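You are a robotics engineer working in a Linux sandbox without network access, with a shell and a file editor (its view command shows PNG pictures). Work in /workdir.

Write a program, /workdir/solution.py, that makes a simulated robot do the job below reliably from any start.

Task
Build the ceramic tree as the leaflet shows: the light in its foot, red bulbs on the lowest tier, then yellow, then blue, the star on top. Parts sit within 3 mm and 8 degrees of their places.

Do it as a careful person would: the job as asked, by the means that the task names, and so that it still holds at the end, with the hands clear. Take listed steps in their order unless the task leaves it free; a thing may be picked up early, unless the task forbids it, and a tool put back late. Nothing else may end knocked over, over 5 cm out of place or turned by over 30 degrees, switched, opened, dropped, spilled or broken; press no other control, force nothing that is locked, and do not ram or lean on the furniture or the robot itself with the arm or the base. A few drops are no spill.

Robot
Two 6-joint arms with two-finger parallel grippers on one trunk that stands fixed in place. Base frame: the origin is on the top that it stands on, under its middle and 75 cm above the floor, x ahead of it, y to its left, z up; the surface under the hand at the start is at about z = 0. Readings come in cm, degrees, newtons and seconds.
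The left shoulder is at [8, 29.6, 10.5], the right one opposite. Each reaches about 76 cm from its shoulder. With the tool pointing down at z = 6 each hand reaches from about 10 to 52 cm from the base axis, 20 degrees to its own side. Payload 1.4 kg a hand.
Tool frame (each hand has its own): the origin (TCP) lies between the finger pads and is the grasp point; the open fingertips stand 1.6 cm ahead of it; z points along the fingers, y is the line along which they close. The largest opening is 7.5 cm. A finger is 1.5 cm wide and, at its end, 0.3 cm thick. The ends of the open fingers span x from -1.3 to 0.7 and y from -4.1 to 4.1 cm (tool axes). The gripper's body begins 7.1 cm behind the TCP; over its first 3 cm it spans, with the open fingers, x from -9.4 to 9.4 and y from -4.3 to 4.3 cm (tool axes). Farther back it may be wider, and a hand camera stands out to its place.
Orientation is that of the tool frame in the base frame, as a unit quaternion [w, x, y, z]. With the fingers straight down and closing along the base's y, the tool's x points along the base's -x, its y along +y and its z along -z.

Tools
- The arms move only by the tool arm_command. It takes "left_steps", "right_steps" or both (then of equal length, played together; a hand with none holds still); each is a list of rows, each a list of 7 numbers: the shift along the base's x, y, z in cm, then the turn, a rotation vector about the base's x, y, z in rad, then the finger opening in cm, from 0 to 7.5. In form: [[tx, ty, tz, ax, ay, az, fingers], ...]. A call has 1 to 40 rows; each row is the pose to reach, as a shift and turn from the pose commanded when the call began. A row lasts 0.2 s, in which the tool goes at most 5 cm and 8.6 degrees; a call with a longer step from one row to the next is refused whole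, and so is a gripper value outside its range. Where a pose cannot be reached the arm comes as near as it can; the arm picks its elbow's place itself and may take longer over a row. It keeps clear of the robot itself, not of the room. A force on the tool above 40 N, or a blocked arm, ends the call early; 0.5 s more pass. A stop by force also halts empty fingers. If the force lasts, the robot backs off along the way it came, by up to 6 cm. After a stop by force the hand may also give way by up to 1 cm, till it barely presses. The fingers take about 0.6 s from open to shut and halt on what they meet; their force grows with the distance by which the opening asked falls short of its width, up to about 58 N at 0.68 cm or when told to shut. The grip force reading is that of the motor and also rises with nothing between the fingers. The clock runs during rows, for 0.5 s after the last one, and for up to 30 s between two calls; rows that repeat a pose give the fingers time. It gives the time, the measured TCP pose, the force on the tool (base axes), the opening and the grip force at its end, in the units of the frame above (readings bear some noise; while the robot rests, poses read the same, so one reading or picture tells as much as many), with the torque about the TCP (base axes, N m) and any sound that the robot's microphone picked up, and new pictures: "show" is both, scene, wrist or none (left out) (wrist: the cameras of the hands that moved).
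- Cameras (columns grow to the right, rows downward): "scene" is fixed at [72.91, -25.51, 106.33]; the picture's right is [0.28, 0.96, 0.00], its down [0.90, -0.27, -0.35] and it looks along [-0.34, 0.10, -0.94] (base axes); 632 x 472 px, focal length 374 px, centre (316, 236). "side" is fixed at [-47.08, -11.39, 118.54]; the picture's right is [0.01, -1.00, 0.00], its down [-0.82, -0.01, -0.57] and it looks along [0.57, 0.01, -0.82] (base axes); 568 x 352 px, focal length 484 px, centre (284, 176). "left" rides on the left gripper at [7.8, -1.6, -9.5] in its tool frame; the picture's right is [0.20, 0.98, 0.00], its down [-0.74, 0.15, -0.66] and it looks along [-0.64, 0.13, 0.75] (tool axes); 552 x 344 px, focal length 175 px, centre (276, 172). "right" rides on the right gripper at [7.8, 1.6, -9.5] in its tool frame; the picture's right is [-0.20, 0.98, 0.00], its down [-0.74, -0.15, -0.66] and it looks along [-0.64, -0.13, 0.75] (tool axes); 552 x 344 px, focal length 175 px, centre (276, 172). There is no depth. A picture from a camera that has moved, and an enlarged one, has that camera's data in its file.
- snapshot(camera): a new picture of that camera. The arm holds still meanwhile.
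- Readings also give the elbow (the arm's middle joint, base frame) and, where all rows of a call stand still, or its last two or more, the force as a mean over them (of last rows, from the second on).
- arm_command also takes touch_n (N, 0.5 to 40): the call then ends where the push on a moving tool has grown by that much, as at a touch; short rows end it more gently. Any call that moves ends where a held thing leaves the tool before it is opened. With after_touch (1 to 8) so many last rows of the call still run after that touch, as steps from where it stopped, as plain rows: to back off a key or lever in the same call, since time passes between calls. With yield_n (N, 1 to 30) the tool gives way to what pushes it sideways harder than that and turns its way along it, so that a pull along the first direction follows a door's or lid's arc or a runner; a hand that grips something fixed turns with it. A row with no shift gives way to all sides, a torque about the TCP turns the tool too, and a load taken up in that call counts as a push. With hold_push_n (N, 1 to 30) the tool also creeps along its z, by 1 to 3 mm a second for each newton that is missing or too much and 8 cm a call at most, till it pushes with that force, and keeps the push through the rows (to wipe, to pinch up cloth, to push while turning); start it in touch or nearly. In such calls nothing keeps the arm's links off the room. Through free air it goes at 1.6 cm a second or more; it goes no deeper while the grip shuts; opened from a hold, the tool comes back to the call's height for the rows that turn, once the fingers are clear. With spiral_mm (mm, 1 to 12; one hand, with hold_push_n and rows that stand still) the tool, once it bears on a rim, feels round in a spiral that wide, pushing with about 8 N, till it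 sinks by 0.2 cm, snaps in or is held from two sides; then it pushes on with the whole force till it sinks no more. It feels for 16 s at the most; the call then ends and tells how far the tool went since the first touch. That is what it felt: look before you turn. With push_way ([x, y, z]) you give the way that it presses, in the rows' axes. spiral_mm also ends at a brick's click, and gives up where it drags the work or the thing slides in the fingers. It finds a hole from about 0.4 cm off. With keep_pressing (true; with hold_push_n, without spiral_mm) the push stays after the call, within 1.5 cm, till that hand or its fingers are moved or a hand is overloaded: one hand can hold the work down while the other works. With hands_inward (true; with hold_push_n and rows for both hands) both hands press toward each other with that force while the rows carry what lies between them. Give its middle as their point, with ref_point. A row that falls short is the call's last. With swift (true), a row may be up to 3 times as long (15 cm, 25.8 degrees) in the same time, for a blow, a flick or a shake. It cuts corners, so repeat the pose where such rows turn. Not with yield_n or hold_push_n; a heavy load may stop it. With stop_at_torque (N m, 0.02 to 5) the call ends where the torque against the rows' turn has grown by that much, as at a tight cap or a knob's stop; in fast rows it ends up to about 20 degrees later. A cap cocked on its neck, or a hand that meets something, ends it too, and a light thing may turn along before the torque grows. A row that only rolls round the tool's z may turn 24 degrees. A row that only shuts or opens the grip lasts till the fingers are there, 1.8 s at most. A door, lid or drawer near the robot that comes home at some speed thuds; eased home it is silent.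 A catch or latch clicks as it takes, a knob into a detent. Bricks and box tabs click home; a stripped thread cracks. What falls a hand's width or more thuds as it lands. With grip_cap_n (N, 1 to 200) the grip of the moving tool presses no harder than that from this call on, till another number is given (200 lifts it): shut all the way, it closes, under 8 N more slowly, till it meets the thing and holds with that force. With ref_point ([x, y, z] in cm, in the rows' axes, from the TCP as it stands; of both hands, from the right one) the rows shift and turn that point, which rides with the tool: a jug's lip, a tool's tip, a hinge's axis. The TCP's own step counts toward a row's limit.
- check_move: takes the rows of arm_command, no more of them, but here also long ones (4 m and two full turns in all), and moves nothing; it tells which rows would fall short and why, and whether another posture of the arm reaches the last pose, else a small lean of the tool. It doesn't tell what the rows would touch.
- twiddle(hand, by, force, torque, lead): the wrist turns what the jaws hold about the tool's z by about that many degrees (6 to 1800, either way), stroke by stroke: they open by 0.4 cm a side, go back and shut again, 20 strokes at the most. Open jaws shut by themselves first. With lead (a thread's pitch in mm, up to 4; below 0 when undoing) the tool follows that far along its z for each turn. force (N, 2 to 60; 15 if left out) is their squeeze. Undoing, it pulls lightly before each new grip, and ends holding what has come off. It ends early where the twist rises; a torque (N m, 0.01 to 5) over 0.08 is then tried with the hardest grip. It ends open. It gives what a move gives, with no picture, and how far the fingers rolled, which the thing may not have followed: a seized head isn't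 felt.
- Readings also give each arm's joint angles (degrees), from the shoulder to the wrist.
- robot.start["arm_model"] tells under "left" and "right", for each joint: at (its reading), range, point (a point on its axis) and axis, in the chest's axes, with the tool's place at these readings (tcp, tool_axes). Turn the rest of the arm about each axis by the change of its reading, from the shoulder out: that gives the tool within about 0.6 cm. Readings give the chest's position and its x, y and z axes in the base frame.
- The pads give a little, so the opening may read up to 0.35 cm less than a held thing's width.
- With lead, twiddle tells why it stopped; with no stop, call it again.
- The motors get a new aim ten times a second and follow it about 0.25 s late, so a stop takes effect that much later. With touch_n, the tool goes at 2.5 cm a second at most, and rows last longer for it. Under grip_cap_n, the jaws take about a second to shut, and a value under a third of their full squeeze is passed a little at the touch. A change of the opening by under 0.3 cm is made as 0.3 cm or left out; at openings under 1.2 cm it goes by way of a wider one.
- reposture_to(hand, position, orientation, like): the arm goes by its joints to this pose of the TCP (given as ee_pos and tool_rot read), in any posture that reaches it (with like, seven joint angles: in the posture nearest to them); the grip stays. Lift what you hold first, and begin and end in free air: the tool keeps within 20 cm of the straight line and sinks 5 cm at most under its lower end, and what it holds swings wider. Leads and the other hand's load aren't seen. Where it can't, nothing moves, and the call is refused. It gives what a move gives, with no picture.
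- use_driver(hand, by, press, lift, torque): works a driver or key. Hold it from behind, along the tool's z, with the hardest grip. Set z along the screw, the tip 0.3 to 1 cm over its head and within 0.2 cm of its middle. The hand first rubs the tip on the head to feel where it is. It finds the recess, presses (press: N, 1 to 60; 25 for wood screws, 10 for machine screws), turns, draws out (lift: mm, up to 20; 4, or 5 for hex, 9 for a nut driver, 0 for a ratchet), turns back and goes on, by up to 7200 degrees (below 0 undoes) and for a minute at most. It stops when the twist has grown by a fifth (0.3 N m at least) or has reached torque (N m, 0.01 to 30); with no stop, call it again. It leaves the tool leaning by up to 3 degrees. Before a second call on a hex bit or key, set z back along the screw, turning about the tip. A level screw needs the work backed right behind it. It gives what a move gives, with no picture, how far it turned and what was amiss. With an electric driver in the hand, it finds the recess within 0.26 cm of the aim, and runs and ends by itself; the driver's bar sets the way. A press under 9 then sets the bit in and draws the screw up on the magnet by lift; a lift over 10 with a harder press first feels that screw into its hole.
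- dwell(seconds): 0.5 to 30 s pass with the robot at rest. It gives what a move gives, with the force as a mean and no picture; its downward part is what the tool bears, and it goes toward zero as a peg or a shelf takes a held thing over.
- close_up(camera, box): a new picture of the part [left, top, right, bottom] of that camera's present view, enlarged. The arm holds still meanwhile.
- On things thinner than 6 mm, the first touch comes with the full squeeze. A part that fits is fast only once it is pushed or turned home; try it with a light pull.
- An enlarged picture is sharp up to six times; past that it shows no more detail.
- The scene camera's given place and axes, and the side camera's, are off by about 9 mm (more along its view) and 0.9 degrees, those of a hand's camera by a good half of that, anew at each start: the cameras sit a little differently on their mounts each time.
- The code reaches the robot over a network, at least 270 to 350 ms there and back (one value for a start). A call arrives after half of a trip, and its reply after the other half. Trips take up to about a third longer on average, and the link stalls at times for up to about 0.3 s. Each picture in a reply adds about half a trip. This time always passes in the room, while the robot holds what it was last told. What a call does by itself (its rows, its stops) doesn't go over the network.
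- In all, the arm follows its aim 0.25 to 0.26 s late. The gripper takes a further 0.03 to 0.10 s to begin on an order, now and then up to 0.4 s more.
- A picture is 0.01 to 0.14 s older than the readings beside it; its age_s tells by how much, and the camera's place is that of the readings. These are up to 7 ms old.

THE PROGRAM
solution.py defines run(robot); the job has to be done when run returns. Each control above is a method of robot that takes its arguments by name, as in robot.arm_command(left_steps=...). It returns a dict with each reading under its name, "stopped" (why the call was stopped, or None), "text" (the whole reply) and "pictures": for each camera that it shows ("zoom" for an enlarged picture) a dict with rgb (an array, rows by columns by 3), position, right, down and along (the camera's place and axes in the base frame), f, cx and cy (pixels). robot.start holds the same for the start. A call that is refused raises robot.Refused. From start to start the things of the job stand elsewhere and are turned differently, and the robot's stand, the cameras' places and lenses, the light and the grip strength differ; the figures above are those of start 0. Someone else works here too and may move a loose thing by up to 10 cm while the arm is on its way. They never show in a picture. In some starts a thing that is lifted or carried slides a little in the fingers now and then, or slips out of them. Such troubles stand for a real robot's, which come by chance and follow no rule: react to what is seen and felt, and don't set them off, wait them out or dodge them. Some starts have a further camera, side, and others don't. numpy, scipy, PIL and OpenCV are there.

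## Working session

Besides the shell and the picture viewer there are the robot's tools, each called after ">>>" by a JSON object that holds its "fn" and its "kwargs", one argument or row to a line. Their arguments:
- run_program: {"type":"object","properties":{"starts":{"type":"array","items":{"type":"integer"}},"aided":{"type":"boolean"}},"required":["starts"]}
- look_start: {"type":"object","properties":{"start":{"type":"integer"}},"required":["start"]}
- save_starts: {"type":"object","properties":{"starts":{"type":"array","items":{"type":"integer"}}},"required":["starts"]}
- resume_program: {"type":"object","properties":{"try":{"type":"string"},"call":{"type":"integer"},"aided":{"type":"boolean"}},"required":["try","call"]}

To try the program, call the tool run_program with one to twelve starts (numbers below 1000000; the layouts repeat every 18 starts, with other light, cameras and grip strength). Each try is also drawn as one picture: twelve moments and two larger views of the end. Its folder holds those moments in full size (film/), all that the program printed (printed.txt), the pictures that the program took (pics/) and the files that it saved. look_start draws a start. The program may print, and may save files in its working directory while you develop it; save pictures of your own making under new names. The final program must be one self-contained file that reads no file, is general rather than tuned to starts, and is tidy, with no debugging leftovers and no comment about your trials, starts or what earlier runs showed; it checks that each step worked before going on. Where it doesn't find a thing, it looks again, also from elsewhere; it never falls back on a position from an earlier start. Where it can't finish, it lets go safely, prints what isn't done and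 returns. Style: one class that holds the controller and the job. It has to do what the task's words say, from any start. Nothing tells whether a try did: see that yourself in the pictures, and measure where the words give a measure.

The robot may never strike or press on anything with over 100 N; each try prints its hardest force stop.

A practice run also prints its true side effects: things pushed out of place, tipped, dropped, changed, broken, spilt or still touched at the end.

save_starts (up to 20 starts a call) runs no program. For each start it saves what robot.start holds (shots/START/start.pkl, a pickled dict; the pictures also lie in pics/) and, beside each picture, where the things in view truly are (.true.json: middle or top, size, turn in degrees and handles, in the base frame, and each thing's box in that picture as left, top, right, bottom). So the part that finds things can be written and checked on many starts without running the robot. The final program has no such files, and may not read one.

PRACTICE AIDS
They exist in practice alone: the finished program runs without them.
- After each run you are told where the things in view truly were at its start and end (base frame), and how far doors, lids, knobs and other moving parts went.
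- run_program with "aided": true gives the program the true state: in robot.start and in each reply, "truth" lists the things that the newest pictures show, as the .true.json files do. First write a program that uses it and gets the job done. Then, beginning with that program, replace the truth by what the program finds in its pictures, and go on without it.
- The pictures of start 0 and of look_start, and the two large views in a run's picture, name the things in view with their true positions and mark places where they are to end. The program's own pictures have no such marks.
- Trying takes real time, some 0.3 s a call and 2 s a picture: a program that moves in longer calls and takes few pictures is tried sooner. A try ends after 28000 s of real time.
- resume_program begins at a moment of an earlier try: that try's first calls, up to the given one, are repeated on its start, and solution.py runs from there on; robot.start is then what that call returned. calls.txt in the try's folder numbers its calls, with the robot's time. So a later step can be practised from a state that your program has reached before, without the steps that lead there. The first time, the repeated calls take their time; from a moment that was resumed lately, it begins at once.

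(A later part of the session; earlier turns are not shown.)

```bash
cd /workdir; cat dev/seg.sh; bash dev/seg.sh 27 59 36 150 170
```

```text
#!/bin/bash
# seg.sh RUN START from to [width] [filter]
awk -v a=$3 -v b=$4 '$1>=a && $1<=b' /workdir/runs/$(printf %03d $1)_start$2/dbg.txt | grep -E "${6:-.}" | sed -E 's/^ *([0-9]+) +[0-9]+ +/\1 /; s/ +/ /g; s/\[ /[/g; s/ \]/]/g; s/ [0-9.]+s$//' | cut -c1-${5:-150}
36 pic scene f1045 foot:0.95/0 small:0.84/0 tip:0.90/0 star:0.85/0 yellow:1.00/0 yellow:1.00/0 yellow:1.00/0 yellow:1.00/0 red:1.00/0 red:1.00/0 red:1.00/0 blue:1.00/0 bl
37 pic scene f1045 foot:0.94/0 medium:0.92/0 small:0.82/0 tip:0.90/0 yellow:1.00/0 yellow:1.00/0 blue:1.00/0 red:1.00/0 board:1.00/0
38 pic scene f1042 foot:0.96/0 light:0.94/0 yellow:1.00/0 yellow:1.00/0 yellow:1.00/0 blue:1.00/0 large:0.92/0 0.2s +large[78.9 -15.9 0.]
38 PLAN foot [57.6 7.3 -0.] left tilt 30 cost 14.2 -> table [24. -20. 0.]
39 route left [57.2 7.3 10.1] [-23. 62. 19. 70. 4. 6.] miss [-0.19 -0.16 0.26]
40 pic left f174 foot:0.92/4 !large:0.48/1 !medium:0.59/1 yellow:1.00/1 yellow:1.00/0 blue:1.00/0 blue:0.93/0
41 slide [0.08 0.35 -0.51] miss [-0.09 0.15 -1.4] F [2. -1. -0.] w 6.12
42 pic left f319 foot:0.92/7 large:0.71/2 medium:0.81/0 yellow:1.00/0 blue:1.00/1
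43 slide [0.09 0.18 1.53] miss [0.25 0.17 0.69] F [4. -1. 0.] w 6.12
44 pic left f301 foot:0.89/1 large:0.68/0 medium:0.76/0 yellow:1.00/0 blue:1.00/0
45 slide [-0.29 -0.23 -0.6] miss [0.16 0.09 0.72] F [-3. 2. -1.] w 6.12
46 pic left f301 foot:0.91/2 large:0.69/0 medium:0.64/0 blue:1.00/0
47 slide [-0.26 -0.25 -0.76] miss [-0.36 0.3 -1.61] F [-1. 2. -1.] w 6.12
48 pic left f327 foot:0.90/2 large:0.76/0 medium:0.79/0 blue:1.00/0
49 slide [0.36 -0.29 1.68] miss [0.52 -0.27 1.54] F [2. -1. 0.] w 6.12
50 pic left f283 foot:0.91/0 large:0.70/0 medium:0.69/0 blue:1.00/0
51 slide [-0.52 0.26 -1.52] miss [-0.05 -0.14 -0.25] F [3. -2. 1.] w 6.12
52 pic left f312 foot:0.93/0 large:0.65/0 medium:0.71/0 blue:1.00/0
53 alight [0.08 0.09 -2.92] miss [-0.23 -0.09 -0.21] F [-2. 0. -0.] w 6.12
54 pic left f320 foot:0.96/1 large:0.63/0 medium:0.65/0 blue:1.00/0
55 alight [0.17 0.07 0.24] miss [0.02 -0.07 0.14] F [2. -2. 1.] w 6.12
56 pic left f310 foot:0.95/2 !large:0.61/0 medium:0.62/0 blue:1.00/0
57 alight [-0. 0.15 -0.16] miss [-0.06 0.1 -0.2] F [3. -1. 1.] w 6.12
58 pic left f313 foot:0.96/1 !large:0.58/0 medium:0.67/0 blue:1.00/0
59 grip -> 4.6 55.0
60 slide [0. -0. 4.] miss [-0.06 -0.04 0.41] F [-1. 0. -11.] w 4.6
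61 pic left f312 foot:0.97/0 large:0.71/3 !medium:0.62/0 yellow:1.00/0 blue:1.00/0
62 route left [23.6 -19.7 9.6] [-73. 51. 40. 67. -19. -39.] miss [-0.14 0.19 -0.03]
63 slide [0.14 -0.19 -3.52] miss [-0.07 -0.13 -0.06] F [1. -4. -9.] w 4.6
64 pic left f311 foot:0.96/0 !light:0.60/2 yellow:1.00/2 red:1.00/1 red:1.00/0
64 REL aligned [-0.28 -0.23 0.04] tilt [-0.11 0.14] yaw -0.2 sd [0.4 0.39 0.11] host [0. 0. 0.] ht 0.0
65 slide [-0. -0. -0.24] miss [-0. 0.01 0.27] F [2. -5. -6.] w 4.6
65 REL down [-0.28 -0.24 0.07] tilt [-0.24 0.19] yaw -0.2 sd [0.4 0.39 0.12] host [0. 0. 0.] ht 0.0
66 release -> 6.2 [0.19 -0. -0.25]
67 slide [0. -0. 3.16] miss [0.2 0.19 0.36] F [-1. 4. -1.] w 6.2
68 pic left f274 foot:0.94/1 !large:0.55/1 !medium:0.47/5 light:0.88/1 yellow:0.80/0 yellow:1.00/1 yellow:0.94/1 red:1.00/2 red:1.00/1
68 REL released [-0.02 -0.02 -0.14] tilt [0.15 -0.09] yaw 0.0 sd [0.14 0.14 0.11] host [0. 0. 0.] ht 0.0
68 PLAN foot [24. -20. -0.] right tilt 7 cost 6.0 -> table [32. -24. 0.]
69 route left [30.6 34.7 41.] [10. -25. 74. 66. -0. 0.] miss [-0.04 -0. 0.13]
70 route right [24. -20.3 11.7] [23. -14. 118. 72. 6. 53.] miss [-0.01 -0.24 -0.01]
71 pic right f174 !foot:0.04/0 !foot:0.04/1 !large:0.51/2 medium:0.67/3 light:0.80/2 yellow:0.93/0 red:0.83/0 red:0.92/0 board:0.89/5
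72 pic right f419 !foot:0.04/1 !foot:0.08/2 red:1.00/0
73 pic right f174 !large:0.51/1 !medium:0.61/0 light:0.75/0 yellow:0.93/0 red:0.92/0 red:1.00/0 board:1.00/3 foot:0.95/0 0.2s +foot[28.5 -25.6 0.]
73 MISHAP advance RuntimeError the foot is not where it was
73 PLAN light [42. -18.6 0.] right tilt 7 cost 3.2 -> foot 0 [28.5 -25.6 4.4]
74 route right [42.2 -18.5 8.8] [15. 25. 83. 67. 5. 45.] miss [0.1 0.17 -0.02]
75 pic right f174 light:0.77/2 large:0.65/1 foot:0.93/1 yellow:0.85/0 yellow:1.00/0 yellow:1.00/0 blue:0.92/0
76 slide [-0.11 -0.31 -4.59] miss [-0.11 -0.09 0.11] F [1. 0. 1.] w 4.56
77 pic right f699 light:0.81/2
78 alight [0.06 -0.01 -1.37] miss [-0. 0.07 -0.09] F [-0. 0. 0.] w 4.56
79 pic right f699 light:0.80/9
80 grip -> 2.85 21.4
81 slide [-0. 0. 6.] miss [-0.05 -0.02 -0.36] F [-0. -0. -1.] w 2.85
82 pic right f699 light:0.93/1 yellow:1.00/1
83 route right [28.7 -25.6 12.4] [8. -7. 111. 71. 4. 38.] miss [0.01 -0.01 0.25]
84 pic right f364 foot:0.95/1 light:0.81/0
85 alight [-0.02 -0. -3.84] miss [0.05 0.03 -0.13] F [1. 0. 0.] w 2.85
86 pic right f573 foot:0.90/0 light:0.89/0
87 alight [-0.1 -0.03 0.09] miss [-0.02 -0.07 -0.01] F [0. -0. 1.] w 2.85
88 pic right f567 foot:0.89/1 light:0.87/0
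88 REL aligned [-0.01 -0.05 1.67] tilt [-0.23 -0.17] yaw -0.0 sd [0.05 0.03 0.06] host [28.54 -25.55 -0.] ht 0.0
89 slide [-0. -0. -1.87] miss [-0.01 0.01 0.37] F [-0. -1. 6.] w 2.85
89 REL down [-0.02 -0.05 0.17] tilt [-0.27 -0.14] yaw 0.0 sd [0.09 0.07 0.08] host [28.54 -25.55 -0.] ht 0.0
90 release -> 4.64 [0.01 -0.05 0.02]
91 slide [-0. 0. 3.05] miss [-0.11 0.04 -0.1] F [-1. -0. -1.] w 4.64
92 pic right f699 light:0.96/1 foot:0.92/0
92 REL released [0.1 0.05 0.16] tilt [0.09 0.] yaw 0.0 sd [0.08 0.03 0.1] host [28.54 -25.55 -0.] ht 0.0
92 MAKEWAY?
92 PLAN tug large tier [78.83 -15.65 0.]
93 route right [69.6 -12.7 6.1] [17. 56. 53. 22. 16. 36.] miss [0.37 -0.01 0.6]
94 pic right f174 !large:0.61/2 large:0.62/1 medium:0.62/2
95 route right [68.8 -12.9 4.1] [17. 56. 55. 21. 17. 36.] miss [-0.32 -0.17 -1.4]
96 pic right f174 large:0.70/1 medium:0.65/2
97 slide [1.8 0.47 -0.99] miss [0.28 0.04 1.25] F [-4. -1. -0.] w 2.34
98 pic right f574 large:0.64/3
99 slide [-0.18 -0.18 -1.18] miss [0.02 0.02 0.65] F [-1. 0. 0.] w 2.34
100 pic right f588 !large:0.58/3 !large:0.59/1 large:0.58/3
101 slide [0.01 -0.15 -0.65] miss [-0.21 -0.14 -0.71] F [0. -0. 1.] w 2.34
102 pic right f607 !large:0.45/3 !large:0.43/0 large:0.45/3
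103 slide [0.19 0.05 0.72] miss [-0.16 0.05 -0.51] F [-1. -1. 0.] w 2.34
104 pic right f607 !large:0.49/3 !large:0.48/1 large:0.49/3
105 slide [0.18 -0.08 0.56] miss [-0.04 -0.04 -0.57] F [-0. 0. -1.] w 2.34
106 pic right f601 !large:0.45/2 !large:0.46/2 large:0.45/2
107 slide [0.08 0.02 0.61] miss [0.03 0. -0.36] F [2. 1. 0.] w 2.34
108 pic right f595 !large:0.43/1 !large:0.42/0 !large:0.43/1
108 MISHAP advance RuntimeError the right hand has lost sight of its work
109 slide [-0. 0. 4.] miss [0.3 0.09 0.9] F [-3. -2. -0.] w 2.34
109 MAKEWAY?
109 PLAN tug large tier [78.8 -15.72 -0.]
110 route right [69.1 -12.7 5.3] [17. 55. 54. 22. 17. 36.] miss [-0.1 0.05 -0.21]
111 pic right f174 large:0.67/3 !medium:0.57/1
112 route right [69.1 -12.9 5.1] [17. 55. 55. 21. 16. 36.] miss [-0.02 -0.09 -0.34]
113 pic right f174 large:0.63/2 !medium:0.52/1
114 slide [1.51 0.16 -2.17] miss [-0.01 -0.23 0.85] F [-5. -1. -1.] w 2.34
115 pic right f584 large:0.63/7
116 slide [-0.04 -0.11 -1.09] miss [0.21 0.15 0.61] F [-5. -2. 0.] w 2.34
117 pic right f584 !large:0.59/1 !large:0.59/1 large:0.59/1
118 slide [-0.19 -0.15 -0.6] miss [-0.18 0.01 -0.22] F [0. 0. 0.] w 2.34
119 pic right f601 !large:0.50/1 !large:0.50/1 large:0.50/1
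120 tug [1.96 0.36 -2.02] miss [0.37 0.3 1.29] F [-4. -1. 1.] w 2.34
121 grip -> 1.52 15.9
122 TEXT stopped in row 1 (right hand): the held thing left the tool; the commanded pose is now the measured one
122 MISHAP slide RuntimeError the right arm was stopped: stopped in row 1 (right hand): the held thing left the tool; the commanded pose is now the measured one
123 release -> 2.38 [0.28 0.65 0.4]
124 slide [0. -0. 4.5] miss [0.23 -0.26 0.54] F [-2. -1. -1.] w 2.42
125 pic right f174
125 SEARCH large tier
126 pic right f174 !medium:0.00/0
127 route right [25.8 -46.3 40.3] [-39. -26. 77. 64. 1. -0.] miss [-0.1 0.15 -0.38]
128 pic scene f1039 foot:0.97/0 small:0.85/0 tip:0.90/0 star:0.85/0 light:0.74/0 yellow:0.93/0 yellow:1.00/0 yellow:0.94/0 blue:1.00/0 blue:0.88/0 red:1.00/0 blue:1.00/0 
129 pic scene f1037 medium:0.92/0 small:0.84/0 tip:0.90/0 yellow:1.00/0 yellow:0.93/0 blue:1.00/0 red:1.00/0 board:1.00/0
130 pic scene f1037 foot:0.97/0 small:0.84/0 tip:0.88/0 star:0.85/0 light:0.74/0 yellow:1.00/0 yellow:1.00/0 yellow:0.94/0 blue:0.88/0 red:1.00/0 blue:1.00/0 red:1.00/0 r
131 pic scene f1039 foot:0.96/0 medium:0.93/0 yellow:1.00/0 yellow:1.00/0 blue:1.00/0 yellow:1.00/0 large:0.91/0 0.2s +large[80.7 -16.2 -0.]
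131 MAKEWAY?
131 PLAN tug large tier [80.72 -16.19 -0.]
132 route right [72.8 -22.9 5.6] [3. 58. 51. 17. -6. 25.] miss [0.15 -0.15 0.16]
133 pic right f174 large:0.69/1
134 route right [72.5 -23. 4.4] [3. 59. 52. 16. -6. 26.] miss [-0.13 -0.26 -1.07]
135 pic right f174 large:0.64/1
136 slide [1.66 0.46 -1.18] miss [0.14 -0.11 1.3] F [1. -0. 1.] w 2.42
137 pic right f343 large:0.65/0
138 slide [-0.14 0.13 -1.31] miss [-0.01 -0.06 0.09] F [-4. -0. -0.] w 2.42
139 pic right f362 !large:0.60/0 !large:0.59/0 large:0.60/0
140 tug [1.79 0.36 -2.46] miss [0.68 0.11 2.44] F [-6. -2. 2.] w 2.42
141 grip -> 1.83 15.9
142 TEXT stopped in row 6 (right hand): the held thing left the tool; the commanded pose is now the measured one
142 MISHAP slide RuntimeError the right arm was stopped: stopped in row 6 (right hand): the held thing left the tool; the commanded pose is now the measured one
143 release -> 2.42 [-0.39 0.01 -0.64]
144 slide [0. -0. 6.] miss [-0.6 -0.15 -1.78] F [-1. 1. -1.] w 2.42
145 pic right f174
145 SEARCH large tier
146 pic right f174
147 route right [25.7 -46.5 41.5] [-41. -24. 73. 66. -1. -0.] miss [-0.1 -0.08 0.81]
148 pic scene f1037 foot:0.97/0 small:0.83/0 tip:0.90/0 star:0.81/0 light:0.73/0 yellow:0.93/0 yellow:1.00/0 yellow:1.00/0 blue:1.00/0 blue:0.88/0 red:1.00/0 blue:1.00/0 
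149 pic scene f1037 medium:0.93/0 small:0.84/0 tip:0.90/0 yellow:1.00/0 yellow:0.88/0 blue:1.00/0 red:1.00/0 board:1.00/0
150 pic scene f1037 foot:0.97/0 yellow:0.93/0 yellow:1.00/0 blue:1.00/0 yellow:1.00/0 large:0.90/0 0.2s +large[81.4 -15.9 -0.]
150 MAKEWAY?
150 PLAN tug large tier [81.41 -15.93 -0.]
```

```bash
cd /workdir; ls; ls dev; wc -l dev/p*.py; cat dev/final.sh dev/stub.sh dev/build.sh
```

```text
dev
mont.py
pics
runs
shots
solution.py
start0
tmp
P.pkl
P2.pkl
P3.pkl
V.pkl
V2.pkl
V3.pkl
__pycache__
base.py
basefit.py
build.sh
cal0.py
cal1.py
cal13.pkl
ck.py
col0.py
crop.py
ed.py
feas.py
final.sh
fing0.py
fit0.py
fit2.py
fit2v.py
fr0.py
fr1.py
fr2.py
fr3.py
fr4.py
fyaw.py
harness.py
kin.py
layouts.py
leaf0.py
leaf1.py
leaf2.py
leaf3.py
lost.py
mast.py
mast2.py
mis.py
mv0.py
mv1.py
mv2.py
ortho.py
ov.py
p1_geom.py
p2_things.py
p3_filter.py
p4_vision.py
p5_motion.py
p6_job.py
p7_plan.py
p8_hands.py
p9_job.py
rep3.sh
replay.py
rexp.py
rexp.sh
seg.sh
sfit.py
sfit_fing.py
sfit_fing2.py
sfit_parts.py
sfit_parts2.py
shapes0.py
sitecost.py
stack.py
stub.sh
sview.py
t_off.py
t_start.py
tips.py
tree.py
   372 dev/p1_geom.py
   259 dev/p2_things.py
   222 dev/p3_filter.py
   296 dev/p4_vision.py
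   185 dev/p5_motion.py
    96 dev/p6_job.py
   101 dev/p7_plan.py
   186 dev/p8_hands.py
   175 dev/p9_job.py
  1892 total
#!/bin/bash
cd /workdir && bash dev/build.sh && grep -v "self.probe(" dev/tree.py > solution.py && python3 -m py_compile solution.py && wc -l solution.py
#!/bin/bash
cd /workdir && bash dev/build.sh && cat > solution.py <<F
import sys; sys.path.insert(0,'/workdir/dev')
from harness import *
def run(robot): session(robot,lambda D:D.build())
F
#!/bin/bash
cd /workdir/dev && cat p[1-9]_*.py > tree.py && python3 -m py_compile tree.py
```

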